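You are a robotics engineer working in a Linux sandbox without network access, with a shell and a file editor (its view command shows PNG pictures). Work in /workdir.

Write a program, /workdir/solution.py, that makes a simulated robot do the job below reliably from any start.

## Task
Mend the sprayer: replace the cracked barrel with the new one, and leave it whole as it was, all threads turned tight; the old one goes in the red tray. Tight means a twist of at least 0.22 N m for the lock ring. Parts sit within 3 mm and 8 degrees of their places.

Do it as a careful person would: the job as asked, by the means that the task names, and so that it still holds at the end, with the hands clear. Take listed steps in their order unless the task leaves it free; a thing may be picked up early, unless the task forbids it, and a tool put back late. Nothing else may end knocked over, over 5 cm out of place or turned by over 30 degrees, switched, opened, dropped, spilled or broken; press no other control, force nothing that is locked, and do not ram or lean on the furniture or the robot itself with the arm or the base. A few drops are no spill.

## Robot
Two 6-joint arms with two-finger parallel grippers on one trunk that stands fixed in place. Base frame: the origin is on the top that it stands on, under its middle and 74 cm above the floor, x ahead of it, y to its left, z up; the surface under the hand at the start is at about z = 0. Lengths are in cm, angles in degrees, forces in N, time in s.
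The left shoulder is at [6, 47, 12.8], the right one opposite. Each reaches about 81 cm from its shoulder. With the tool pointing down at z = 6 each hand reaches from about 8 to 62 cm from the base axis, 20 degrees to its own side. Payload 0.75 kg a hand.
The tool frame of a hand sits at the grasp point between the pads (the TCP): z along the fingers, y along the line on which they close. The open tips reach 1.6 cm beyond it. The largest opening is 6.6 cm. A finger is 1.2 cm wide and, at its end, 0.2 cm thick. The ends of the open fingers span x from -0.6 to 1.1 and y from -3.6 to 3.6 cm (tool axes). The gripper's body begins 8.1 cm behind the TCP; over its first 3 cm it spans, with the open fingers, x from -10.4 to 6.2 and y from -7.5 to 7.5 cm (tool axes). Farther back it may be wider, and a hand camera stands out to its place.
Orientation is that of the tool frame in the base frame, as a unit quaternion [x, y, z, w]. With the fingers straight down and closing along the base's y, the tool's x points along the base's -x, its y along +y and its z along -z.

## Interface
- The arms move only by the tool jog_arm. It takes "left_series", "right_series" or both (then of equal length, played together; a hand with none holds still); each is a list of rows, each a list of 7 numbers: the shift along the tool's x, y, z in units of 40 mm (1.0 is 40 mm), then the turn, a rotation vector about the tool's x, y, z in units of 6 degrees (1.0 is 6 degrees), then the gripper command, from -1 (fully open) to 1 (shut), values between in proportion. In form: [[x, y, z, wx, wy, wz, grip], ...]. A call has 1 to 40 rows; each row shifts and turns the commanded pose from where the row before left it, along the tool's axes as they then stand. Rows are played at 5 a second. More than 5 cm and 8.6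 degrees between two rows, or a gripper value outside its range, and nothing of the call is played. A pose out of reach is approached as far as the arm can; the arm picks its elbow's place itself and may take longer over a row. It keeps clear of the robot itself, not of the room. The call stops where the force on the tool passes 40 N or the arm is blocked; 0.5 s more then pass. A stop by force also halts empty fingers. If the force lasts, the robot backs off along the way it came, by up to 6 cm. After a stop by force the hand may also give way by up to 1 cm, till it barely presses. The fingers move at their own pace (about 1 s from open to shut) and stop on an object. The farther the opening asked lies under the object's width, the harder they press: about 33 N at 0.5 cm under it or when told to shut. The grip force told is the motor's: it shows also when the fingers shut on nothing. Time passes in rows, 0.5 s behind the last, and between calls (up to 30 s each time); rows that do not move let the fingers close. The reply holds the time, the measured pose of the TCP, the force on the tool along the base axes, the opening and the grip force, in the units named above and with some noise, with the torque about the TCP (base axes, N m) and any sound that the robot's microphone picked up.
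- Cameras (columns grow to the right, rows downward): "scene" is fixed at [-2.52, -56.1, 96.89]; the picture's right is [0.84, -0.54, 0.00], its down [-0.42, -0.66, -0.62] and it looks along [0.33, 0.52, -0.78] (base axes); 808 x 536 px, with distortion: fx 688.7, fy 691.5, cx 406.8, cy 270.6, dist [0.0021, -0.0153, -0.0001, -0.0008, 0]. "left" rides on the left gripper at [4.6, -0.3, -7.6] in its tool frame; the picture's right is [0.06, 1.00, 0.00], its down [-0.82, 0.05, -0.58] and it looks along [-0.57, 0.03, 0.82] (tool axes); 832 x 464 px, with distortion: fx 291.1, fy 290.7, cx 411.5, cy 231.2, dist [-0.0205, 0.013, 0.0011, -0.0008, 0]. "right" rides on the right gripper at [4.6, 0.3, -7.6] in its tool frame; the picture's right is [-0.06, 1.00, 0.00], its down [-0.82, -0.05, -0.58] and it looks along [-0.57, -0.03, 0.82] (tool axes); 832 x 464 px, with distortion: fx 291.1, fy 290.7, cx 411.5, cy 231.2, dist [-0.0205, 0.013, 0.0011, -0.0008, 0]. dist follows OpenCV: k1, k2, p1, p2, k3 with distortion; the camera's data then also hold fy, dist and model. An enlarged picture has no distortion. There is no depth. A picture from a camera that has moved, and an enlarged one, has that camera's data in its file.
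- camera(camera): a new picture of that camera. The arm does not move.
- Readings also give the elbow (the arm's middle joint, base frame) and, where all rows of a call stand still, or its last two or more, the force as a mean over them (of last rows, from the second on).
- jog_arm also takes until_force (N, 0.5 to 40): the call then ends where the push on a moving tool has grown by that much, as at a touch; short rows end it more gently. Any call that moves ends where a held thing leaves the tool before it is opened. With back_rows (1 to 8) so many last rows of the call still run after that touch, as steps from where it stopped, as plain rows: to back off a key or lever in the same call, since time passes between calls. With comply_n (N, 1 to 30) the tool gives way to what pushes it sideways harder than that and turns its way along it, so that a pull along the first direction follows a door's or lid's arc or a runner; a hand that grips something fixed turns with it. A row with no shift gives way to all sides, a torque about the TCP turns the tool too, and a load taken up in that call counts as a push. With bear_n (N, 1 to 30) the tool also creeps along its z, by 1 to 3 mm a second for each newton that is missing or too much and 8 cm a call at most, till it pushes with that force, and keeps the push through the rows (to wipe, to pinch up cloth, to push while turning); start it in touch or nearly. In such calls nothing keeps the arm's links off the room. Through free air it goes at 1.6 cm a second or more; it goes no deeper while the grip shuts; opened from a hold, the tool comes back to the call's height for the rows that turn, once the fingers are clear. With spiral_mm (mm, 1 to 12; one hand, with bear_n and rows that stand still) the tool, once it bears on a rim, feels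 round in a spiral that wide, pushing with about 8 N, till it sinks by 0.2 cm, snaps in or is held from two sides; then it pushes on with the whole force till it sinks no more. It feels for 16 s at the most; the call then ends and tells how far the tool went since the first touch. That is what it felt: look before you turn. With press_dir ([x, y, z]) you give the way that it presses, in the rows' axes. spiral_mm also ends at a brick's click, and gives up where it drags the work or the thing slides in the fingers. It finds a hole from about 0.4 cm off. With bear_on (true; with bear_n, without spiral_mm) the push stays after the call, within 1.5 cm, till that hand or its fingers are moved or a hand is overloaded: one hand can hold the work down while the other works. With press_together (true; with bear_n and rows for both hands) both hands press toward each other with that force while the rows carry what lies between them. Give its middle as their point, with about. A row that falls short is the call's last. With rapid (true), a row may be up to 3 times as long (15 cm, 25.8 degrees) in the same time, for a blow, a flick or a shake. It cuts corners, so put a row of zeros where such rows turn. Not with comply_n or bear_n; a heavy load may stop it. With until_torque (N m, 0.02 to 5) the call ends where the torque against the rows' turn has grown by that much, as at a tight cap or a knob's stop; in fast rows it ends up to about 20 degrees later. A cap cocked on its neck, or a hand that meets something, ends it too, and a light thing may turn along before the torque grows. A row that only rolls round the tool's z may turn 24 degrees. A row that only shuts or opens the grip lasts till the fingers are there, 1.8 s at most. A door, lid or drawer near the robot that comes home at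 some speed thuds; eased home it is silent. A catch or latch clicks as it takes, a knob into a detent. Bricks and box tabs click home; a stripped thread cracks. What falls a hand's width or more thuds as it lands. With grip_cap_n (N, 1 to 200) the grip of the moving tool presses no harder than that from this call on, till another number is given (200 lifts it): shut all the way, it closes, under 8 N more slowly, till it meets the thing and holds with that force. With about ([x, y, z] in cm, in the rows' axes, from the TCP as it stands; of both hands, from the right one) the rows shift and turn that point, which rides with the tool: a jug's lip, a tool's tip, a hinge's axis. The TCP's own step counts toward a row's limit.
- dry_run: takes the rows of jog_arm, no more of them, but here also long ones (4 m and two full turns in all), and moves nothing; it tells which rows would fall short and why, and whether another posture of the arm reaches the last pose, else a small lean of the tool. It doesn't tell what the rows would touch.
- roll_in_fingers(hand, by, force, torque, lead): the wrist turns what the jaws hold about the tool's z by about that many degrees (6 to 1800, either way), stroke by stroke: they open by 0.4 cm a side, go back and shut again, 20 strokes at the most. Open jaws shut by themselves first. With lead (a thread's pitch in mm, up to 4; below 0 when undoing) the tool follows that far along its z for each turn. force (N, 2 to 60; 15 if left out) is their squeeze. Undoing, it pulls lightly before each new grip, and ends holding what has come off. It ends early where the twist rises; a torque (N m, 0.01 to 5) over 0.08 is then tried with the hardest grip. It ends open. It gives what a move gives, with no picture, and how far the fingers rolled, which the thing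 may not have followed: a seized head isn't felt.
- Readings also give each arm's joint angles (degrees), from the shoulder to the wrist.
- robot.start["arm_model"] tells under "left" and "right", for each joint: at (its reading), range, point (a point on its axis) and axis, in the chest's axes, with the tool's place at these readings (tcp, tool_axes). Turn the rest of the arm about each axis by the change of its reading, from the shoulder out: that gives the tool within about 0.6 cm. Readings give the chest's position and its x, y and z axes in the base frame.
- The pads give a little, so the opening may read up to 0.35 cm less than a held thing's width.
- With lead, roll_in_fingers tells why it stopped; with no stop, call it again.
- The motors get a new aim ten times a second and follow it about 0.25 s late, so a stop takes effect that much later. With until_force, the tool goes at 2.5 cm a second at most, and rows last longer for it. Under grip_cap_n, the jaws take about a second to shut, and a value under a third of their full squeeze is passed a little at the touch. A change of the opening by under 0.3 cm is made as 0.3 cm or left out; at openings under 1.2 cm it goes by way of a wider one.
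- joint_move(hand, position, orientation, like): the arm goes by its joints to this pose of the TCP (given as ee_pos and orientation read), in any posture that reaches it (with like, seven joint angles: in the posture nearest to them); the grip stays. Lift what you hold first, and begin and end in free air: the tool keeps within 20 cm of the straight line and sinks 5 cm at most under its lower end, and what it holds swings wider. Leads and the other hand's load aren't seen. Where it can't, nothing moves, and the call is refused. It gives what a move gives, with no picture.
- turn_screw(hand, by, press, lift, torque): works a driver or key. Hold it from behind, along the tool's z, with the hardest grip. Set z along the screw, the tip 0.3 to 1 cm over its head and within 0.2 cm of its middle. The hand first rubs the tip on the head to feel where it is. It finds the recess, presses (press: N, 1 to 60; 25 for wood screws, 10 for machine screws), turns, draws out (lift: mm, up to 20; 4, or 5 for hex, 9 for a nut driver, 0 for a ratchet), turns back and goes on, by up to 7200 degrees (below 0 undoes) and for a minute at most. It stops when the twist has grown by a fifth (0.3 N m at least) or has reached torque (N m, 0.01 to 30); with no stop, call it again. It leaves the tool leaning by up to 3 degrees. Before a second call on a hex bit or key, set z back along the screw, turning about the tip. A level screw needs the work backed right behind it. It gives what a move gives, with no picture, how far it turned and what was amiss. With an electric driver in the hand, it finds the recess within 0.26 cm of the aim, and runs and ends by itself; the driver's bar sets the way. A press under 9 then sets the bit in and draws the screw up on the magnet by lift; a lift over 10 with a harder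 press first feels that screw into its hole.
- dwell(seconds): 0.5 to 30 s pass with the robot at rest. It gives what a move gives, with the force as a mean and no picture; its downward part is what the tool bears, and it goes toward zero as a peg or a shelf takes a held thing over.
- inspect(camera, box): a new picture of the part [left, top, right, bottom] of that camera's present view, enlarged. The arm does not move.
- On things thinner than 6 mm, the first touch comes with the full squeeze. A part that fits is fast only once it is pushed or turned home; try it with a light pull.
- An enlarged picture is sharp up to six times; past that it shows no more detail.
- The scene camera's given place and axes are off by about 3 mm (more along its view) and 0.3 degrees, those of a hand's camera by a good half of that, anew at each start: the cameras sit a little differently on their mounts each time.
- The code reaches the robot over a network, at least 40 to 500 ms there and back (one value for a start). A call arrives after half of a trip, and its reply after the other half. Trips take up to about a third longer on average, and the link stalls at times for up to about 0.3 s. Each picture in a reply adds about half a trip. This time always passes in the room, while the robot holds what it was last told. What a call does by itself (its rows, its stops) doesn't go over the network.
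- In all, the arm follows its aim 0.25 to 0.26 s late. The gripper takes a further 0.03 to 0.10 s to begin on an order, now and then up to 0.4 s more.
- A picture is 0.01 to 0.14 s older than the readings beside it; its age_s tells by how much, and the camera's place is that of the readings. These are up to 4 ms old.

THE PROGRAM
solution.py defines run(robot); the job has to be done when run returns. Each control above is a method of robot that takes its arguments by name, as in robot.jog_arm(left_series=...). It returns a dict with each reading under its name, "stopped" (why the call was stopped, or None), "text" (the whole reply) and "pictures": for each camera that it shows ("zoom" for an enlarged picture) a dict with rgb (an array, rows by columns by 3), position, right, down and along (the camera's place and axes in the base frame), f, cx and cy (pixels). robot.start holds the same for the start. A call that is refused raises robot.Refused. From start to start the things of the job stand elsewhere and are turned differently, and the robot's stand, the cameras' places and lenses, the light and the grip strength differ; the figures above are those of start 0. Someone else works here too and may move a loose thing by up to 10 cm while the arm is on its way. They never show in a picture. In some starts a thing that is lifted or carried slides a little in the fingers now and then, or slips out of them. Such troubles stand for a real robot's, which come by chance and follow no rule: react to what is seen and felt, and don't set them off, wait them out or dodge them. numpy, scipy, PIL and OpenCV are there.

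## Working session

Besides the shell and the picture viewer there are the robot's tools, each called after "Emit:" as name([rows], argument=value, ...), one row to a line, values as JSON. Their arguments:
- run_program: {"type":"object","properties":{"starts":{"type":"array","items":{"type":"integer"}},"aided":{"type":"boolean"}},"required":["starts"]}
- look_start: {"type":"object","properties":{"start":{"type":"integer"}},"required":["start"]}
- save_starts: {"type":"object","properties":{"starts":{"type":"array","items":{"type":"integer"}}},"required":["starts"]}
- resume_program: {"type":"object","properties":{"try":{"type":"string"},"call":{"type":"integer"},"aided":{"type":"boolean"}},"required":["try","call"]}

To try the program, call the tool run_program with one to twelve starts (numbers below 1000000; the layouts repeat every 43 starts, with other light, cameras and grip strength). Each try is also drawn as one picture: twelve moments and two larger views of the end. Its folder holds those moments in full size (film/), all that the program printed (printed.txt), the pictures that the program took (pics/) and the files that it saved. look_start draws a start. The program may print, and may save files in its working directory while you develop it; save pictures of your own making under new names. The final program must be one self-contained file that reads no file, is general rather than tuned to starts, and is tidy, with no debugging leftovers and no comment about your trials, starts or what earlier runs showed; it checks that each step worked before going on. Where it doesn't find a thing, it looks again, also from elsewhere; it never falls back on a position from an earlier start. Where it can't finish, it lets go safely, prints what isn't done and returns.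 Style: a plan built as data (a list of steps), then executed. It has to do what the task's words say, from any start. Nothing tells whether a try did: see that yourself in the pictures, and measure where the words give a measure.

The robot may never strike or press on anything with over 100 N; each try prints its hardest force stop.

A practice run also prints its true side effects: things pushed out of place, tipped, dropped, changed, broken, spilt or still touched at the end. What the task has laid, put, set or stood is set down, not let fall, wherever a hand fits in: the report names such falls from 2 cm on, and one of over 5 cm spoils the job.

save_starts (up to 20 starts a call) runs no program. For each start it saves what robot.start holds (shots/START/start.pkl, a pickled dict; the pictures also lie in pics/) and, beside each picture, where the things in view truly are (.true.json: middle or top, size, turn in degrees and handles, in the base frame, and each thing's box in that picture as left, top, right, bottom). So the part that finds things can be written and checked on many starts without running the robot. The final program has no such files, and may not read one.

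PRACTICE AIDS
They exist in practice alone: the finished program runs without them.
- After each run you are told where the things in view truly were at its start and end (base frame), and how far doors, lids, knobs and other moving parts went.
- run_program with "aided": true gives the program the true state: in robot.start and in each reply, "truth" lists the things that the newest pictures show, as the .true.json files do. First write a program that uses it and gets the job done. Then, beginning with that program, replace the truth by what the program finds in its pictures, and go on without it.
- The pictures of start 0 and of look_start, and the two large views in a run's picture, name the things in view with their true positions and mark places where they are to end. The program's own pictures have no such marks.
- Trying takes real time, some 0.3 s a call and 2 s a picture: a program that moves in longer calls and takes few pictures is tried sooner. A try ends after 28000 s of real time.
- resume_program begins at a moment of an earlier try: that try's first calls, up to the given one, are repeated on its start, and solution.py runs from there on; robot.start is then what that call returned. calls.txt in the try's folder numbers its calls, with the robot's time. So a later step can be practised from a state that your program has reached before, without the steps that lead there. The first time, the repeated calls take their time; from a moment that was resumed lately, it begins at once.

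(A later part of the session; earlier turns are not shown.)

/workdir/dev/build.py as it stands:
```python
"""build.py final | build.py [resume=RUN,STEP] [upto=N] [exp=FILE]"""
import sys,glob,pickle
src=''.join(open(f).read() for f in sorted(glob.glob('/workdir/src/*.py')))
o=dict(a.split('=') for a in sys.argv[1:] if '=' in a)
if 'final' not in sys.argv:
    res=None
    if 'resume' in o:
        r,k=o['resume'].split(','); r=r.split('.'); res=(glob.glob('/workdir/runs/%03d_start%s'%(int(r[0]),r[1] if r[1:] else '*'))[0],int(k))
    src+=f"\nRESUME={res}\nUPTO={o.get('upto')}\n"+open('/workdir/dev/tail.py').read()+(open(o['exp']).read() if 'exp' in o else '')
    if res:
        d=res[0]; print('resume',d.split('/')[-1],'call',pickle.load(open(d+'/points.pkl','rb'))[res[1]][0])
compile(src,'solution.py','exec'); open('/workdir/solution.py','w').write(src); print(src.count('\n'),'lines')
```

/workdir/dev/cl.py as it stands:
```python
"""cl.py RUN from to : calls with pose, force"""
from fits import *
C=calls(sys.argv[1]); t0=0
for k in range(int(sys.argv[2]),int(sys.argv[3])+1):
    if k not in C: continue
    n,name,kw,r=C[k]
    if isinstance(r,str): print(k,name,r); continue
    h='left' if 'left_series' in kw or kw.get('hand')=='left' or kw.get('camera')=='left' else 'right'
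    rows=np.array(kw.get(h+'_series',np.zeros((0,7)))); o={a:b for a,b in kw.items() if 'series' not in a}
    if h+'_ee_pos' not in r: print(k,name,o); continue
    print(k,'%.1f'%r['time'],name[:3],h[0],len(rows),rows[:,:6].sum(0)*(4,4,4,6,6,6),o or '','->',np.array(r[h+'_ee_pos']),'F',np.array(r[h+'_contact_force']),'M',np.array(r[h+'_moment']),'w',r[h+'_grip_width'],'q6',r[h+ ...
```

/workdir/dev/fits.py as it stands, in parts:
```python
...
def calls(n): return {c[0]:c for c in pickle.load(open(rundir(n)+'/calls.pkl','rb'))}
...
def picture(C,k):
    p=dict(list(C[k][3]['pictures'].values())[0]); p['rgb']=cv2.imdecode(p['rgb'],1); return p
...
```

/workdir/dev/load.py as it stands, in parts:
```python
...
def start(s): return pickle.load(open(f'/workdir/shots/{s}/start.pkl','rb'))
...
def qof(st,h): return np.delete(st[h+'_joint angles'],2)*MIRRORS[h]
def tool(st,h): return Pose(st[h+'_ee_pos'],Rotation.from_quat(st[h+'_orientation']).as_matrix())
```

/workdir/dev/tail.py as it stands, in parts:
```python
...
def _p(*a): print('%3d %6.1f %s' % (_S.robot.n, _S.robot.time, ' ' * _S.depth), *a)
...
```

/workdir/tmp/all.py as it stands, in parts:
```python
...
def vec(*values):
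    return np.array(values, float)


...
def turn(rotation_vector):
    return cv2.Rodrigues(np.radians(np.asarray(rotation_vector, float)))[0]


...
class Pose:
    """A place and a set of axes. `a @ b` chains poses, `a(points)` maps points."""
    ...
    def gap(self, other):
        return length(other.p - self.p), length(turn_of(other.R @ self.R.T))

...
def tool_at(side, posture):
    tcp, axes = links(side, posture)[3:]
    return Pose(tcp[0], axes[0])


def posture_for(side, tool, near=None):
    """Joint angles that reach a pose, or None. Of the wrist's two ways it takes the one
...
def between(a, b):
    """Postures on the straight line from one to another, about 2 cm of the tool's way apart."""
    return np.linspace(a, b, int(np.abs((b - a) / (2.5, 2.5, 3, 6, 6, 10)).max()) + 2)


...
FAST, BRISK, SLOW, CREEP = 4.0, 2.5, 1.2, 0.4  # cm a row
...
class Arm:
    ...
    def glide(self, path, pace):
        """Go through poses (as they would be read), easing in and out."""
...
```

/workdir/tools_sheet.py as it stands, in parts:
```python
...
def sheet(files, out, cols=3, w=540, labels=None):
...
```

```bash
cd /workdir/dev && cat > t13.py <<'EOF'
from fits import *
for run in sys.argv[2:]:
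    print(run)
    for k,c in calls(run).items():
        if c[1]=='camera':
            t={t['name']:t for t in c[3].get('truth') or []}
            print(k,[(n,t[n]['centre'],t[n]['yaw'],t[n].get('tilt')) for n in sys.argv[1].split(',') if n in t])
EOF
python3 t13.py "lock ring" 16.0 16.1 | grep -v "\[\]"; python3 cl.py 16.1 121 130; python3 cl.py 16.5 22 24; python3 -c "
from fits import *
print(calls('16.5')[24][2], calls('16.5')[23][3]['left_joint angles'])
C=calls('16.0'); ims=[picture(C,k)['rgb'][:,:,::-1] for k in (153,168)]; C=calls('16.1'); ims+=[picture(C,k)['rgb'][:,:,::-1] for k in (121,129)]
sheet([np.ascontiguousarray(i) for i in ims],'/workdir/tmp/a.png',2,832)"
```

```text
16.0
2 [('lock ring', [31.4, 7.8, 15.9], -76.0, 0)]
4 [('lock ring', [31.4, 7.8, 15.9], -76.0, 0)]
7 [('lock ring', [31.4, 7.8, 15.9], -76.0, 0)]
9 [('lock ring', [31.4, 7.8, 15.9], -76.0, 0)]
12 [('lock ring', [31.4, 7.8, 15.9], -76.0, 0)]
13 [('lock ring', [31.4, 7.8, 15.9], -76.0, 0)]
15 [('lock ring', [31.4, 7.8, 15.9], -76.0, 0)]
18 [('lock ring', [31.4, 7.8, 15.9], -76.0, 0)]
24 [('lock ring', [31.4, 7.8, 15.9], -76.0, 0)]
30 [('lock ring', [31.4, 7.8, 15.9], -76.0, 0)]
34 [('lock ring', [31.4, 7.8, 15.9], -76.0, 0)]
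42 [('lock ring', [33.4, 16.2, 15.9], -67.0, 0)]
45 [('lock ring', [33.4, 16.2, 15.9], -67.0, 0)]
47 [('lock ring', [33.4, 16.2, 15.9], -67.0, 0)]
53 [('lock ring', [33.4, 16.2, 15.9], -67.0, 0)]
60 [('lock ring', [33.4, 16.2, 15.9], -67.0, 0)]
62 [('lock ring', [33.4, 16.2, 15.9], -67.0, 0)]
71 [('lock ring', [33.4, 16.2, 15.9], -67.0, 0)]
78 [('lock ring', [33.4, 16.2, 15.9], -67.0, 0)]
80 [('lock ring', [33.4, 16.2, 15.9], -67.0, 0)]
112 [('lock ring', [33.3, 15.8, 16.5], 16.0, 0)]
114 [('lock ring', [33.3, 15.8, 16.5], 16.0, 0)]
120 [('lock ring', [30.2, 58.4, 6.2], 94.0, 1)]
127 [('lock ring', [30.0, 59.3, 1.3], 94.0, 0)]
129 [('lock ring', [30.0, 59.3, 1.3], 94.0, 0)]
135 [('lock ring', [30.0, 59.3, 1.3], 94.0, 0)]
142 [('lock ring', [30.0, 59.3, 1.3], 94.0, 0)]
145 [('lock ring', [30.0, 59.3, 1.3], 94.0, 0)]
151 [('lock ring', [30.0, 59.3, 1.3], 94.0, 0)]
153 [('lock ring', [30.0, 59.3, 1.3], 94.0, 0)]
163 [('lock ring', [30.0, 59.3, 1.3], 94.0, 0)]
168 [('lock ring', [30.0, 59.3, 1.3], 94.0, 0)]
177 [('lock ring', [30.0, 59.3, 1.3], 94.0, 0)]
184 [('lock ring', [30.0, 59.3, 1.3], 94.0, 0)]
197 [('lock ring', [30.0, 59.3, 1.3], 94.0, 0)]
199 [('lock ring', [30.0, 59.3, 1.3], 94.0, 0)]
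202 [('lock ring', [30.0, 59.3, 1.3], 94.0, 0)]
208 [('lock ring', [32.9, 16.0, 21.8], 152.0, 4)]
211 [('lock ring', [32.9, 15.8, 20.7], 152.0, 1)]
251 [('lock ring', [33.6, 16.4, 15.9], 143.0, 0)]
253 [('lock ring', [33.6, 16.4, 15.9], 143.0, 0)]
256 [('lock ring', [33.6, 16.4, 15.9], 143.0, 0)]
262 [('lock ring', [33.6, 16.4, 15.9], 143.0, 0)]
269 [('lock ring', [33.6, 16.4, 15.9], 143.0, 0)]
281 [('lock ring', [33.7, 16.3, 15.9], 143.0, 0)]
283 [('lock ring', [33.7, 16.3, 15.9], 143.0, 0)]
286 [('lock ring', [33.7, 16.3, 15.9], 143.0, 0)]
292 [('lock ring', [33.7, 16.3, 15.9], 143.0, 0)]
299 [('lock ring', [33.7, 16.3, 15.9], 143.0, 0)]
306 [('lock ring', [33.7, 16.3, 15.9], 144.0, 0)]
16.1
2 [('lock ring', [25.2, 6.8, 15.9], -67.0, 0)]
4 [('lock ring', [25.2, 6.8, 15.9], -67.0, 0)]
7 [('lock ring', [25.2, 6.8, 15.9], -67.0, 0)]
9 [('lock ring', [25.2, 6.8, 15.9], -67.0, 0)]
12 [('lock ring', [25.2, 6.8, 15.9], -67.0, 0)]
13 [('lock ring', [25.2, 6.8, 15.9], -67.0, 0)]
16 [('lock ring', [25.2, 6.8, 15.9], -67.0, 0)]
19 [('lock ring', [25.2, 6.8, 15.9], -67.0, 0)]
29 [('lock ring', [25.2, 6.8, 15.9], -67.0, 0)]
36 [('lock ring', [25.2, 6.8, 15.9], -67.0, 0)]
39 [('lock ring', [25.2, 6.8, 15.9], -67.0, 0)]
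47 [('lock ring', [17.6, 7.1, 15.9], -74.0, 0)]
50 [('lock ring', [17.3, 7.2, 15.9], -77.0, 0)]
52 [('lock ring', [17.3, 7.2, 15.9], -77.0, 0)]
58 [('lock ring', [17.3, 7.1, 15.9], -78.0, 0)]
65 [('lock ring', [17.3, 7.1, 15.9], -78.0, 0)]
67 [('lock ring', [17.3, 7.1, 15.9], -78.0, 0)]
73 [('lock ring', [17.3, 7.6, 16.0], -78.0, 2)]
80 [('lock ring', [17.3, 7.2, 15.9], -78.0, 1)]
82 [('lock ring', [17.3, 7.2, 15.9], -78.0, 1)]
119 [('lock ring', [16.9, 6.8, 16.5], -74.0, 0)]
121 [('lock ring', [16.9, 6.8, 16.5], -74.0, 0)]
129 [('lock ring', [28.2, 58.2, 5.9], 36.0, 16)]
136 [('lock ring', [28.2, 59.3, 1.3], 26.0, 0)]
138 [('lock ring', [28.2, 59.3, 1.3], 26.0, 0)]
146 [('lock ring', [28.2, 59.3, 1.3], 26.0, 0)]
153 [('lock ring', [28.2, 59.3, 1.3], 26.0, 0)]
156 [('lock ring', [28.2, 59.3, 1.3], 26.0, 0)]
162 [('lock ring', [28.2, 59.3, 1.3], 26.0, 0)]
165 [('lock ring', [28.2, 59.3, 1.3], 26.0, 0)]
175 [('lock ring', [28.2, 59.3, 1.3], 26.0, 0)]
178 [('lock ring', [28.2, 59.3, 1.3], 26.0, 0)]
188 [('lock ring', [28.2, 59.3, 1.3], 26.0, 0)]
194 [('lock ring', [28.2, 59.3, 1.3], 26.0, 0)]
200 [('lock ring', [28.2, 59.3, 1.3], 26.0, 0)]
202 [('lock ring', [28.2, 59.3, 1.3], 26.0, 0)]
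121 camera {'camera': 'left'}
122 251.2 jog l 4 [-0.03  0.03  2.25 -0.16  0.79 -0.35]  -> [16.99  7.1  19.16] F [-0.3 -0.5  4.7] M [ 0.28  0.11 -0.06] w 6.59 q6 -0.2 
123 252.9 jog l 4 [ 0.06  0.09  1.85 -0.1   0.3  -0.46]  -> [16.95  7.33 17.06] F [-1.1  3.6 -0.4] M [-0.13  0.08  0.02] w 6.59 q6 0.3 
124 253.9 jog l 1 [-0.15 -0.04 -0.25  0.03 -0.07  0.12]  -> [17.01  7.26 17.1 ] F [-2.4  9.7 -3.2] M [-0.3   0.03  0.02] w 6.59 q6 0.3 
125 254.9 jog l 1 [-0.06 -0.08 -0.41  0.15 -0.3   0.14]  -> [17.01  7.2  17.3 ] F [-1.7  7.9 -3.4] M [-0.3   0.    0.01] w 6.59 q6 0.3 
126 256.8 jog l 2 [0. 0. 0. 0. 0. 0.] {'grip_cap_n': 200} -> [16.96  7.18 17.33] F [-2.3  7.4 -0.7] M [-0.31 -0.09 -0.02] w 5.4 q6 0.3 
127 258.9 jog l 6 [ 0.09 -0.24 -5.19  0.01  0.01  0.4 ]  -> [16.81  6.9  21.33] F [ -3.2   5.3 -23.3] M [-0.3  -0.18 -0.05] w 5.4 q6 0.2 
128 267.1 jog l 35 [  14.63   61.82   12.01    2.01   -5.55 -107.44]  -> [28.03 57.75  6.99] F [ 7.7  3.4 -1.2] M [-0.08  0.27 -0.04] w 5.29 q6 2.1 
129 camera {'camera': 'left'}
130 269.5 jog l 5 [-0.31  0.8   3.14 -0.41  0.51 -0.5 ]  -> [28.04 58.49  4.18] F [1.6 0.1 5.3] M [-0.1   0.26 -0.02] w 5.29 q6 1.1 
22 54.5 jog l 2 [0. 0. 0. 0. 0. 0.] {'grip_cap_n': 200} -> [16.88 -6.2   2.21] F [-0.9  2.   4. ] M [ 0.06 -0.02  0.  ] w 2.75 q6 -89.0 
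23 56.4 jog l 6 [ 1.15  0.14 -4.86 -0.05 -0.04  0.18]  -> [16.9  -5.8   5.15] F [ 0.2 -3.6 -6.7] M [-0.22 -0.12 -0.06] w 2.75 q6 -90.4 
24 joint_move it found no way there; nothing moved
{'hand': 'left', 'position': [10.376929398885103, 11.525902261514606, 29.264267989852517], 'orientation': [0.6658289121644253, 0.4176029658165997, -0.5456292161161458, 0.2908064325072579], 'like': [52.997069399371554, -20.69852036351956, 0.0, 129.77849108563257, -96.2336330426031, -64.02060749300864, 79.20014167959185]} [83.3, 41.8, 0.0, 60.9, -13.9, 77.6, -90.4]
```

View /workdir/tmp/a.png

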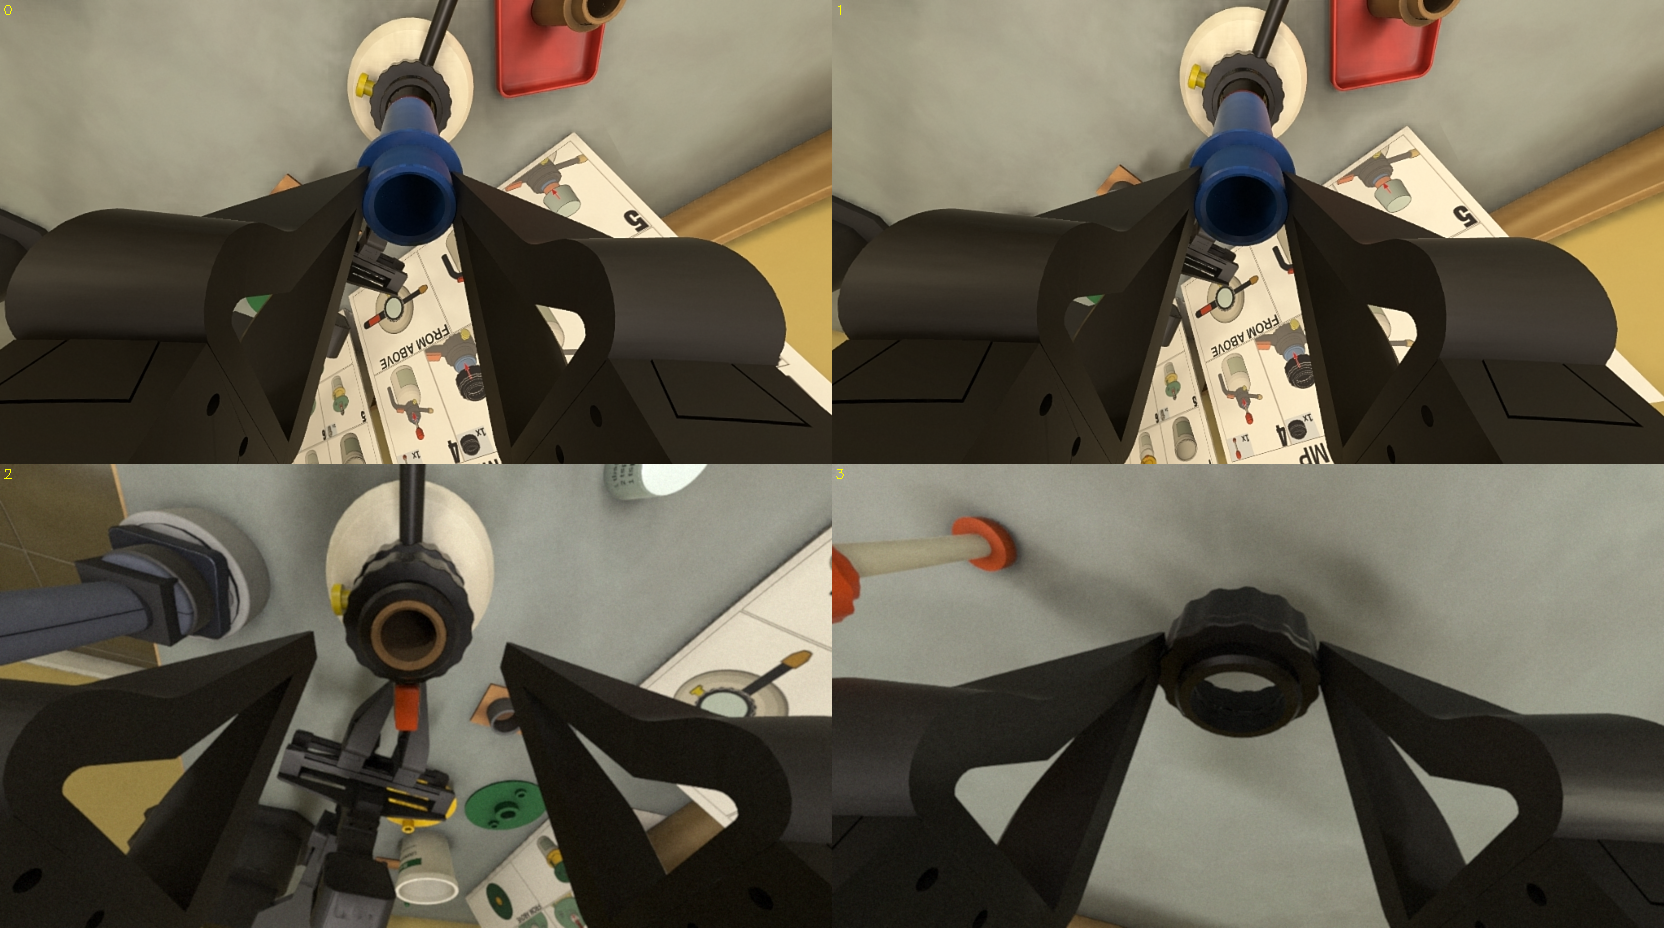

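```bash
cd /workdir/dev && python3 cl.py 16.1 84 118 | cut -c1-170; python3 cl.py 16.0 106 119 | cut -c1-170;  cat ../runs/016_start1/calls.txt | sed -n 125,129p; python3 -c "
from fits import *
C=calls('16.1')
for k in (93,94,96,114,115,127,128): print(C[k][3]['text'][-400:]); print()
print(C[119][3]['truth'])"
```

```text
84 183.2 jog l 3 [ 0.1  -0.05  1.65 -0.57  0.51 -0.46]  -> [17.35  7.91 16.77] F [  2.9 -10.6   2.2] M [0.25 0.15 0.03] w 6.59 q6 -135.9 
85 184.2 jog l 1 [0. 0. 0. 0. 0. 0.]  -> [17.35  7.92 16.77] F [  2.8 -10.1   1.3] M [0.25 0.18 0.02] w 6.59 q6 -135.9 
86 185.2 jog l 1 [ 0.    0.    0.    0.    0.   -3.53]  -> [17.33  7.96 16.58] F [  3.  -12.3   1.3] M [ 0.28  0.06 -0.08] w 6.59 q6 -132.4 
87 186.2 jog l 1 [-0.02  0.09 -0.11  0.28 -0.22  3.41]  -> [17.29  8.05 16.6 ] F [-0.4 -0.5 -4.9] M [-0.27 -0.18  0.03] w 6.59 q6 -135.4 
88 187.2 jog l 1 [ 0.13  0.3  -0.17  0.15 -0.03  0.48]  -> [17.31  7.79 17.32] F [-2.9  7.3 -3. ] M [-0.32  0.02  0.05] w 6.59 q6 -135.4 
89 188.7 jog l 3 [-0.08 -0.08  0.63  0.37 -0.56  0.23]  -> [17.21  7.67 17.09] F [-1.6  4.3 -1.4] M [-0.26 -0.2   0.04] w 6.59 q6 -136.2 
90 189.7 jog l 1 [-0.13 -0.43  0.39  0.23 -0.04 -0.71]  -> [17.16  7.99 16.47] F [ 1.1 -5.5  4.3] M [ 0.25  0.14 -0.05] w 6.59 q6 -135.6 
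91 190.9 jog l 1 [ 0.25 -0.01 -0.23 -0.26  0.31  0.01]  -> [17.36  8.07 16.5 ] F [-1.4  3.5 -2.5] M [-0.05  0.1   0.02] w 6.59 q6 -135.6 
92 191.9 jog l 1 [ 0.08  0.37 -0.37 -0.25  0.3   0.27]  -> [17.5   7.81 16.85] F [-1.5  6.7 -3.7] M [-0.22 -0.2  -0.01] w 6.59 q6 -135.6 
93 193.6 jog l 2 [0. 0. 0. 0. 0. 0.] {'grip_cap_n': 200} -> [17.36  7.68 16.96] F [-1.5  2.6  0.5] M [-0.01  0.01  0.03] w 5.26 q6 -135.4 
94 196.4 jog l 10 [  0.   0.   0.   0.   0. -30.]  -> [16.39  7.27 17.03] F [-2.3 -6.3  3.4] M [ 0.   -0.12 -0.06] w 5.26 q6 -106.3 
95 197.4 jog l 1 [-0.01  0.01 -0.2  -0.   -0.    0.02]  -> [16.71  7.41 17.06] F [-3.7  4.8 -7.5] M [-0.6   0.01 -0.03] w 5.26 q6 -106.2 
96 201.8 jog l 18 [   0.      0.      0.      0.      0.   -243.83]  -> [16.51  7.4  17.27] F [-2.3 -1.5  2.1] M [ 0.4   0.23 -0.09] w 5.22 q6 137.6 
97 203.1 jog l 1 [0. 0. 0. 0. 0. 0.]  -> [17.26  7.62 17.24] F [-1.2  3.9 -0.2] M [-0.1   0.04  0.02] w 6.59 q6 138.1 
98 206.7 jog l 14 [  0.     0.     0.     0.     0.   270.47]  -> [17.34  7.58 17.25] F [ 1.3 -3.6  2.4] M [ 0.15  0.08 -0.02] w 6.59 q6 -131.7 
99 208.1 jog l 3 [-0.18 -0.27  0.33  0.32 -0.59  3.78]  -> [17.25  7.66 17.07] F [ 2.2 -8.7  4.3] M [0.26 0.04 0.06] w 6.59 q6 -135.4 
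100 209.2 jog l 1 [-0.18 -0.43  0.15  0.33 -0.19  0.13]  -> [17.08  7.74 16.81] F [  1.3 -14.9   3.5] M [-0.26 -0.08  0.06] w 6.59 q6 -136.1 
101 210.2 jog l 1 [ 0.28 -0.32 -0.13  0.31  0.29 -0.46]  -> [17.05  7.91 16.77] F [  2.9 -15.6   4.6] M [0.1  0.27 0.05] w 6.59 q6 -136.3 
102 211.2 jog l 1 [ 0.4  -0.19 -0.32  0.2   0.32 -0.56]  -> [17.26  8.05 16.87] F [-3.2 -0.1 -3.7] M [-0.36  0.06  0.09] w 6.59 q6 -136.2 
103 212.2 jog l 1 [ 0.17  0.27 -0.04 -0.26  0.31 -0.45]  -> [17.35  8.07 16.88] F [-3.   1.7 -3.4] M [0.05 0.13 0.02] w 6.59 q6 -135.9 
104 213.3 jog l 1 [ 0.1   0.35 -0.06 -0.31  0.08 -0.2 ]  -> [17.75  7.92 17.33] F [-4.5  8.8 -4.3] M [-0.31 -0.08  0.01] w 6.59 q6 -135.7 
105 215.2 jog l 2 [0. 0. 0. 0. 0. 0.] {'grip_cap_n': 200} -> [17.58  7.67 17.41] F [-4.1  3.2 -0.5] M [-0.32 -0.17  0.  ] w 5.29 q6 -135.2 
106 216.2 jog l 1 [-0.01  0.01 -0.2   0.   -0.    0.01]  -> [17.58  7.67 17.41] F [-5.1  6.2 -4.5] M [-0.55 -0.11  0.04] w 5.29 q6 -135.2 
107 221.6 jog l 20 [   0.      0.      0.      0.      0.   -272.83]  -> [17.95  7.72 17.57] F [ 0.  -3.7  4.6] M [ 0.41  0.   -0.04] w 5.29 q6 137.1 
108 222.8 jog l 1 [0. 0. 0. 0. 0. 0.]  -> [18.12  7.77 17.55] F [-1.1  3.2 -1. ] M [-0.18 -0.12 -0.04] w 6.59 q6 137.3 
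109 226.4 jog l 14 [  0.     0.     0.     0.     0.   269.67]  -> [18.12  7.8  17.51] F [-0.4 -1.3  1. ] M [ 0.05  0.03 -0.02] w 6.59 q6 -131.6 
110 227.8 jog l 3 [-0.79  0.25  0.4  -0.14 -0.61  4.86]  -> [17.52  8.   16.81] F [ 3.3 -8.5  2.1] M [ 0.29  0.01 -0.03] w 6.59 q6 -136.4 
111 228.8 jog l 1 [-0.17  0.21 -0.32 -0.51  0.26 -0.43]  -> [17.28  7.93 16.79] F [ 2.6 -6.3 -0.4] M [ 0.1  -0.06 -0.06] w 6.59 q6 -135.6 
112 230.3 jog l 3 [-0.01  0.05 -0.6  -0.4   0.22 -0.05]  -> [17.22  7.95 17.25] F [ 2.2 -5.3 -2.1] M [ 0.12 -0.07 -0.02] w 6.59 q6 -135.6 
113 232.2 jog l 2 [0. 0. 0. 0. 0. 0.] {'grip_cap_n': 200} -> [17.13  7.98 17.34] F [ 0.8 -1.4 -0.4] M [-0.16 -0.12  0.03] w 5.22 q6 -135.6 
114 233.2 jog l 1 [-0.01  0.01 -0.2  -0.   -0.    0.02]  -> [17.06  7.99 17.4 ] F [-1.3  3.7 -4.6] M [-0.21 -0.11  0.04] w 5.22 q6 -135.6 
115 238.0 jog l 20 [   0.      0.      0.      0.      0.   -273.23]  -> [17.24  7.95 17.6 ] F [ 2.8 -6.  -2.1] M [ 0.   -0.07 -0.05] w 5.22 q6 137.2 
116 239.2 jog l 1 [0. 0. 0. 0. 0. 0.]  -> [17.16  7.95 17.61] F [ 1.3 -3.7 -1.9] M [ 0.01 -0.09 -0.02] w 6.59 q6 137.9 
117 241.3 jog l 6 [ 0.16  0.19 -4.99 -0.02  0.01  0.39]  -> [17.15  7.85 22.23] F [ 0.9 -2.5 -4.1] M [-0.33  0.02  0.  ] w 6.59 q6 137.8 
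118 246.3 jog l 21 [ -0.21  -0.13  -1.24   0.07  -0.05 138.25]  -> [17.39  7.8  24.05] F [-1.3  6.9 -4.6] M [-0.29 -0.03  0.03] w 6.59 q6 -0.4 
106 237.4 jog l 2 [0. 0. 0. 0. 0. 0.] {'grip_cap_n': 200} -> [33.7  15.97 17.07] F [-0.5  0.6  0.8] M [ 0.03 -0.09 -0.02] w 5.24 q6 -137.2 
107 238.6 jog l 1 [ 0.   0.  -0.2  0.   0.  -0. ]  -> [33.69 15.98 17.08] F [-2.9  3.  -5.7] M [-0.18 -0.36  0.  ] w 5.24 q6 -137.2 
108 243.6 jog l 20 [   0.      0.      0.      0.      0.   -268.63]  -> [33.31 15.43 17.27] F [ 0.  -1.8 -1.7] M [-0.14 -0.2  -0.03] w 5.22 q6 131.0 
109 245.0 jog l 1 [0. 0. 0. 0. 0. 0.]  -> [33.49 15.63 17.28] F [ 3.  -4.2  2.4] M [-0.05  0.05  0.02] w 6.59 q6 131.8 
110 247.2 jog l 6 [ 0.09 -0.14 -5.    0.   -0.   -0.03]  -> [33.4  15.73 21.46] F [-1.2  1.8 -6.9] M [-0.24 -0.07  0.02] w 6.59 q6 131.8 
111 252.3 jog l 20 [ -0.24   0.08  -1.84  -0.22  -0.01 133.56]  -> [33.69 16.07 23.78] F [-3.5  3.6 -6. ] M [-0.1  -0.2   0.06] w 6.59 q6 -2.1 
112 camera {'camera': 'left'}
113 255.4 jog l 5 [-0.11 -0.49  3.44  0.13  0.62  0.37]  -> [33.58 15.64 21.21] F [ 2.  -2.5  4.4] M [ 0.15  0.23 -0.04] w 6.59 q6 -1.8 
114 camera {'camera': 'left'}
115 258.1 jog l 4 [ 0.17 -0.11  2.54  0.15  1.2   0.12]  -> [33.44 15.73 18.74] F [ 1.8 -2.1  5.5] M [0.2  0.19 0.01] w 6.59 q6 -1.8 
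116 260.0 jog l 4 [-0.01 -0.05  1.74  0.02  0.12  0.03]  -> [33.4  15.65 17.01] F [ 1.5 -0.3  4.5] M [0.15 0.13 0.  ] w 6.59 q6 -1.9 
117 261.8 jog l 2 [0. 0. 0. 0. 0. 0.] {'grip_cap_n': 200} -> [33.39 15.63 16.89] F [-1.5  2.2  2. ] M [-0.15  0.04  0.  ] w 5.38 q6 -1.9 
118 264.0 jog l 6 [-0.01  0.02 -5.2  -0.    0.   -0.03]  -> [33.28 15.65 21.24] F [-4.6  5.9 -6.4] M [-0.24 -0.14 -0.01] w 5.38 q6 -1.8 
119 270.6 jog l 27 [ 16.86  46.64  14.69   1.14  -0.75 -77.08]  -> [30.32 58.44  6.64] F [9.2 3.8 0.3] M [-0.17  0.22  0.04] w 5.38 q6 -0.9 
125 254.9 s jog_arm
126 256.8 s jog_arm
127 258.9 s jog_arm
128 267.1 s jog_arm
129 267.4 s camera
 [-0.8, -1.0, 0.5]
right_mean force: [-0.57, -0.23, 0.43]
right_moment: [0.08, 0.04, 0.02]
right_grip_width: 1.4
right_gripper_force: 14.8
right_joint angles: [67.8, 14.9, 0.0, 134.1, -22.4, -46.2, 15.5]
right_elbow: [11.1, -34.49, 40.29]
left joints allow a turn about the tool's z of: [40.0, -310.0]
chest position: [0.0, -0.01, 12.8]
chest axes: [[1.0, 0.0, 0.0], [0.0, 1.0, 0.0], [0.0, 0.0, 1.0]]

606, 0.425, 0.443]
right_contact_force: [1.6, 1.7, 0.4]
right_moment: [-0.18, 0.0, -0.03]
right_grip_width: 1.37
right_gripper_force: 14.8
right_joint angles: [67.4, 14.9, 0.0, 134.0, -22.2, -46.3, 15.6]
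right_elbow: [11.2, -34.59, 40.31]
left joints allow a turn about the tool's z of: [70.0, -280.0]
chest position: [0.0, -0.01, 12.8]
chest axes: [[1.0, 0.0, 0.0], [0.0, 1.0, 0.0], [0.0, 0.0, 1.0]]

604, 0.427, 0.443]
right_contact_force: [0.8, 0.9, 0.9]
right_moment: [0.03, 0.02, -0.02]
right_grip_width: 1.37
right_gripper_force: 14.6
right_joint angles: [67.5, 14.9, 0.0, 134.0, -22.2, -46.4, 15.6]
right_elbow: [11.2, -34.59, 40.31]
left joints allow a turn about the tool's z of: [310.0, -30.0]
chest position: [0.0, -0.01, 12.8]
chest axes: [[1.0, 0.0, 0.0], [0.0, 1.0, 0.0], [0.0, 0.0, 1.0]]

606, 0.426, 0.44]
right_contact_force: [0.5, 0.9, 0.9]
right_moment: [-0.23, 0.04, -0.07]
right_grip_width: 1.37
right_gripper_force: 13.7
right_joint angles: [67.6, 14.9, 0.0, 134.1, -22.3, -46.2, 15.7]
right_elbow: [11.09, -34.5, 40.31]
left joints allow a turn about the tool's z of: [40.0, -310.0]
chest position: [0.0, -0.01, 12.8]
chest axes: [[1.0, 0.0, 0.0], [0.0, 1.0, 0.0], [0.0, 0.0, 1.0]]

605, 0.424, 0.442]
right_contact_force: [0.9, 1.1, 1.3]
right_moment: [0.16, -0.02, 0.18]
right_grip_width: 1.37
right_gripper_force: 13.3
right_joint angles: [67.4, 14.9, 0.0, 134.1, -22.5, -46.1, 15.5]
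right_elbow: [11.21, -34.58, 40.3]
left joints allow a turn about the tool's z of: [310.0, -30.0]
chest position: [0.0, -0.01, 12.8]
chest axes: [[1.0, 0.0, 0.0], [0.0, 1.0, 0.0], [0.0, 0.0, 1.0]]

89, 0.45, 0.451]
right_contact_force: [-1.0, 6.9, 14.2]
right_moment: [-0.12, 0.2, -0.04]
right_grip_width: 1.4
right_gripper_force: 14.8
right_joint angles: [68.7, 13.6, 0.0, 133.0, -22.1, -47.5, 16.9]
right_elbow: [10.72, -35.11, 40.6]
left joints allow a turn about the tool's z of: [170.0, -170.0]
chest position: [0.0, -0.01, 12.8]
chest axes: [[1.0, 0.0, 0.0], [0.0, 1.0, 0.0], [0.0, 0.0, 1.0]]

2, 0.426, 0.442]
right_contact_force: [-0.4, -1.5, 2.2]
right_moment: [0.04, -0.02, 0.01]
right_grip_width: 1.4
right_gripper_force: 15.2
right_joint angles: [67.6, 14.8, 0.0, 134.0, -22.5, -46.1, 15.4]
right_elbow: [11.11, -34.6, 40.29]
left joints allow a turn about the tool's z of: [170.0, -170.0]
chest position: [0.0, -0.01, 12.8]
chest axes: [[1.0, 0.0, 0.0], [0.0, 1.0, 0.0], [0.0, 0.0, 1.0]]

[{'name': 'hand sprayer', 'centre': [16.9, 6.6, 7.9], 'size': [19.7, 10.6, 15.8], 'yaw': -74.0, 'tilt': 0, 'foot_top_z': [0.0, 15.9]}, {'name': 'barrel', 'centre': [17.6, 24.6, 5.3], 'size': [3.9, 3.9, 10.6], 'yaw': 175.0, 'tilt': 0, 'foot_top_z': [0.0, 10.6]}, {'name': 'dosing cup', 'centre': [31.6, 18.4, 2.1], 'size': [5.0, 5.0, 4.1], 'yaw': -61.0, 'tilt': 0, 'foot_top_z': [0.0, 4.1]}, {'name': 'lock ring', 'centre': [16.9, 6.8, 16.5], 'size': [5.5, 5.5, 2.6], 'yaw': -74.0, 'tilt': 0, 'foot_top_z': [15.2, 17.8]}, {'name': 'cracked barrel', 'centre': [16.9, 6.8, 12.6], 'size': [3.9, 3.9, 10.6], 'yaw': -74.0, 'tilt': 0, 'foot_top_z': [7.3, 17.9]}, {'name': 'scrap', 'top': [31.3, 32.6, 0.4], 'size': [9.4, 14.4], 'yaw': -97.0}, {'name': 'trap funnel', 'centre': [27.9, -25.0, 2.2], 'size': [11.6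, 11.6, 4.3], 'yaw': -90.0, 'tilt': 0, 'foot_top_z': [0.0, 4.3]}, {'name': 'trap roof', 'centre': [43.4, -25.0, 0.9], 'size': [13.6, 13.6, 1.7], 'yaw': -90.0, 'tilt': 0, 'foot_top_z': [0.0, 1.7]}, {'name': 'red tray', 'centre': [31.3, 32.6, 1.2], 'size': [10.0, 15.0, 2.4], 'yaw': -97.0, 'tilt': 0, 'foot_top_z': [0.0, 2.4]}, {'name': 'trap bucket', 'centre': [34.4, -40.0, 4.3], 'size': [10.5, 10.5, 8.5], 'yaw': -90.0, 'tilt': 0, 'foot_top_z': [0.0, 8.5]}, {'name': 'leaflet', 'centre': [58.5, 15.3, 13.3], 'size': [42.0, 19.3, 26.5], 'yaw': -99.0, 'tilt': 0, 'foot_top_z': [0.0, 26.5]}]
```

```bash
cd /workdir/dev && cat > t14.py <<'EOF'
from fits import *
def series(run,s,h):
    C=calls(run); st=start(s); T=tool(st,h); q=posture_for(h,T); out=[]
    for k in sorted(C):
        n,name,kw,r=C[k]
        if isinstance(r,str) or name=='camera': continue
        if not(h+'_series' in kw or kw.get('hand')==h): continue
        rows=np.array(kw.get(h+'_series',np.zeros((0,7)))); cmd=T; path=[q]
        for row in rows:
            cmd=cmd@Pose(row[:3]*4,turn(row[3:6]*6)); p=posture_for(h,cmd,path[-1]); path.append(path[-1] if p is None else p)
        T2=tool(r,h); q2=posture_for(h,T2,qof(r,h))
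        if q2 is None: q2=qof(r,h)
        ok=name=='jog_arm' and 'bear_n' not in kw and not r['stopped'] and rows[:,:6].any() and np.abs(rows[:,5].sum())<2 and T.gap(T2)[0]<6
        out.append((k,np.diff(path,axis=0),q2-q,ok,q2)); q=q2; T=T2
    return out
def predict(S,d,leak=1.):
    u=np.zeros(6); E=[]
    for k,dc,dq,ok,q in S:
        v=u.copy(); p=np.zeros(6)
        for x in dc: v=v+x; m=v-v.clip(-d,d); p+=m; v-=m
        if ok: E.append(dq-p)
        big=np.abs(dq)>1.5
        u=np.where(big,v if len(dc) and np.abs(dc).sum()>1 else np.sign(dq)*d,(u+dc.sum(0)-dq).clip(-d,d))*leak
    return np.array(E)
if __name__=='__main__':
  for run,s,h in (('13.0',0,'left'),('16.0',0,'left'),('16.1',1,'left'),('16.0',0,'right'),('16.1',1,'right')):
    S=series(run,s,h); ds=np.arange(0,1.2,.05); R=np.array([np.sqrt((predict(S,d*np.ones(6))**2).mean(0)) for d in ds])
    print(run,h,sum(x[3] for x in S),'none',R[0],'best d',ds[R.argmin(0)],'rms',R.min(0))
EOF
python3 t14.py
```

```text
13.0 left 69 none [0.14 0.44 0.43 0.13 0.38 0.26] best d [0.15 0.65 0.5  0.1  0.3  0.3 ] rms [0.13 0.25 0.23 0.12 0.31 0.23]
16.0 left 138 none [0.15 0.47 0.58 0.17 0.3  0.27] best d [0.15 0.65 0.5  0.2  0.15 0.15] rms [0.12 0.19 0.32 0.14 0.25 0.26]
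16.1 left 99 none [0.21 0.51 0.55 0.18 0.34 0.24] best d [0.2  0.6  0.5  0.15 0.25 0.15] rms [0.15 0.29 0.34 0.17 0.28 0.23]
16.0 right 13 none [0.13 0.41 0.72 0.22 0.45 0.25] best d [0.05 0.5  0.5  0.05 0.35 0.15] rms [0.12 0.27 0.21 0.21 0.28 0.25]
16.1 right 4 none [0.4  0.21 0.67 0.85 0.21 0.58] best d [0.1  0.25 0.5  1.15 0.1  0.  ] rms [0.36 0.15 0.18 0.81 0.19 0.58]
```

```bash
cd /workdir && cat > tmp/x1.py <<'EOF'

def experiment(job):
    arm=job.left
    def go(q,pace=FAST):
        q=vec(*q)
        try: arm.glide([tool_at(arm.side,p) for p in between(arm.posture,q)],pace)
        except Trouble as e: _p(e)
        _p('aim',q,'got',arm.posture)
    go((0,-25,85,0,109,0))
    go((0,-25,100,0,-45,0)); go((0,-25,85,0,80,0))
    go((0,-25,100,40,-45,-30)); go((0,-25,85,40,60,0))
    go((-20,-20,110,-90,-60,80)); go((0,-25,85,0,80,0))
    go((0,-25,100,80,-60,-80)); go((10,-25,85,0,90,90),BRISK)
    go((0,-25,100,-80,-60,80),BRISK); go((0,-25,85,0,109,0))
EOF
python3 dev/build.py upto=0 exp=tmp/x1.py
```

```text
1702 lines
```

Emit:
run_program(starts=[0], aided=true)

```text
start 0: the program ran to its end; ended at 55 s after 11 calls; force stops 0; side effects: none; picture: runs/017_start0/film.png
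truly, at the start (base frame, cm): hand sprayer middle [31.4, 7.7, 7.9], turned -76.0 degrees; barrel middle [23.5, -10.9, 5.3], turned 38.0 degrees; dosing cup middle [31.4, 7.8, 18.5], turned -76.0 degrees; lock ring middle [31.4, 7.8, 15.9], turned -76.0 degrees; scrap top [37.3, 30.0, 0.4], turned -123.0 degrees; trap bucket middle [34.4, -40.0, 4.3], turned -90.0 degrees; lure basket middle [28.9, -57.5, 2.2], turned -90.0 degrees; red tray middle [37.3, 30.0, 1.2], turned -123.0 degrees; trap funnel middle [27.9, -25.0, 2.2], turned -90.0 degrees; leaflet middle [61.5, -40.0, 13.3], turned -90.0 degrees; trap roof middle [43.4, -25.0, 0.9], turned -90.0 degrees; leaflet middle [60.1, 5.3, 13.3], turned -91.0 degrees
truly, at the end (base frame, cm): hand sprayer middle [31.4, 7.7, 7.9], turned -76.0 degrees; barrel middle [23.5, -10.9, 5.3], turned 38.0 degrees; dosing cup middle [31.4, 7.8, 18.5], turned -76.0 degrees; lock ring middle [31.4, 7.8, 15.9], turned -76.0 degrees; scrap top [37.3, 30.0, 0.4], turned -123.0 degrees; trap bucket middle [34.4, -40.0, 4.3], turned -90.0 degrees; lure basket middle [28.9, -57.5, 2.2], turned -90.0 degrees; trap funnel middle [27.9, -25.0, 2.2], turned -90.0 degrees; leaflet middle [61.5, -40.0, 13.3], turned -90.0 degrees; trap roof middle [43.4, -25.0, 0.9], turned -90.0 degrees; red tray middle [37.3, 30.0, 1.2], turned -123.0 degrees
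  0    0.0  mounts [ 0.23  0.11 -0.18] [ 0.    0.04 -0.11]
  1    2.8  aim [  0. -25.  85.   0. 109.   0.] got [  1.3 -24.6  84.8  -0.9 108.9   0.9]
  2    8.0  aim [  0. -25. 100.   0. -45.   0.] got [ -0.1 -25.2 100.1  -0.1 -44.4   0.3]
  3   12.4  aim [  0. -25.  85.   0.  80.   0.] got [ -0.1 -25.2  86.2   0.1  79.3  -0.2]
  4   16.9  aim [  0. -25. 100.  40. -45. -30.] got [ -0.1 -25.2  99.   39.8 -44.3 -29.7]
  5   21.0  aim [  0. -25.  85.  40.  60.   0.] got [  0.1 -25.2  86.3  39.4  59.2   0.3]
  6   26.0  aim [-20. -20. 110. -90. -60.  80.] got [-19.7 -20.3 109.2 -89.4 -59.7  80. ]
  7   31.0  aim [  0. -25.  85.   0.  80.   0.] got [ -0.6 -24.3  85.7   0.3  80.1  -0.4]
  8   36.3  aim [  0. -25. 100.  80. -60. -80.] got [  0.2 -25.1  99.1  80.  -59.8 -79.9]
  9   43.1  aim [ 10. -25.  85.   0.  90.  90.] got [ 10.6 -25.2  86.   -0.6  89.8  90.6]
 10   49.0  aim [  0. -25. 100. -80. -60.  80.] got [ -0.1 -25.3  99.1 -80.  -59.9  80.5]
 11   55.1  aim [  0. -25.  85.   0. 109.   0.] got [ -0.4 -25.   86.1   0.  108.5  -0.3]
 11   55.1  END real 31 s cpu 1 s
```

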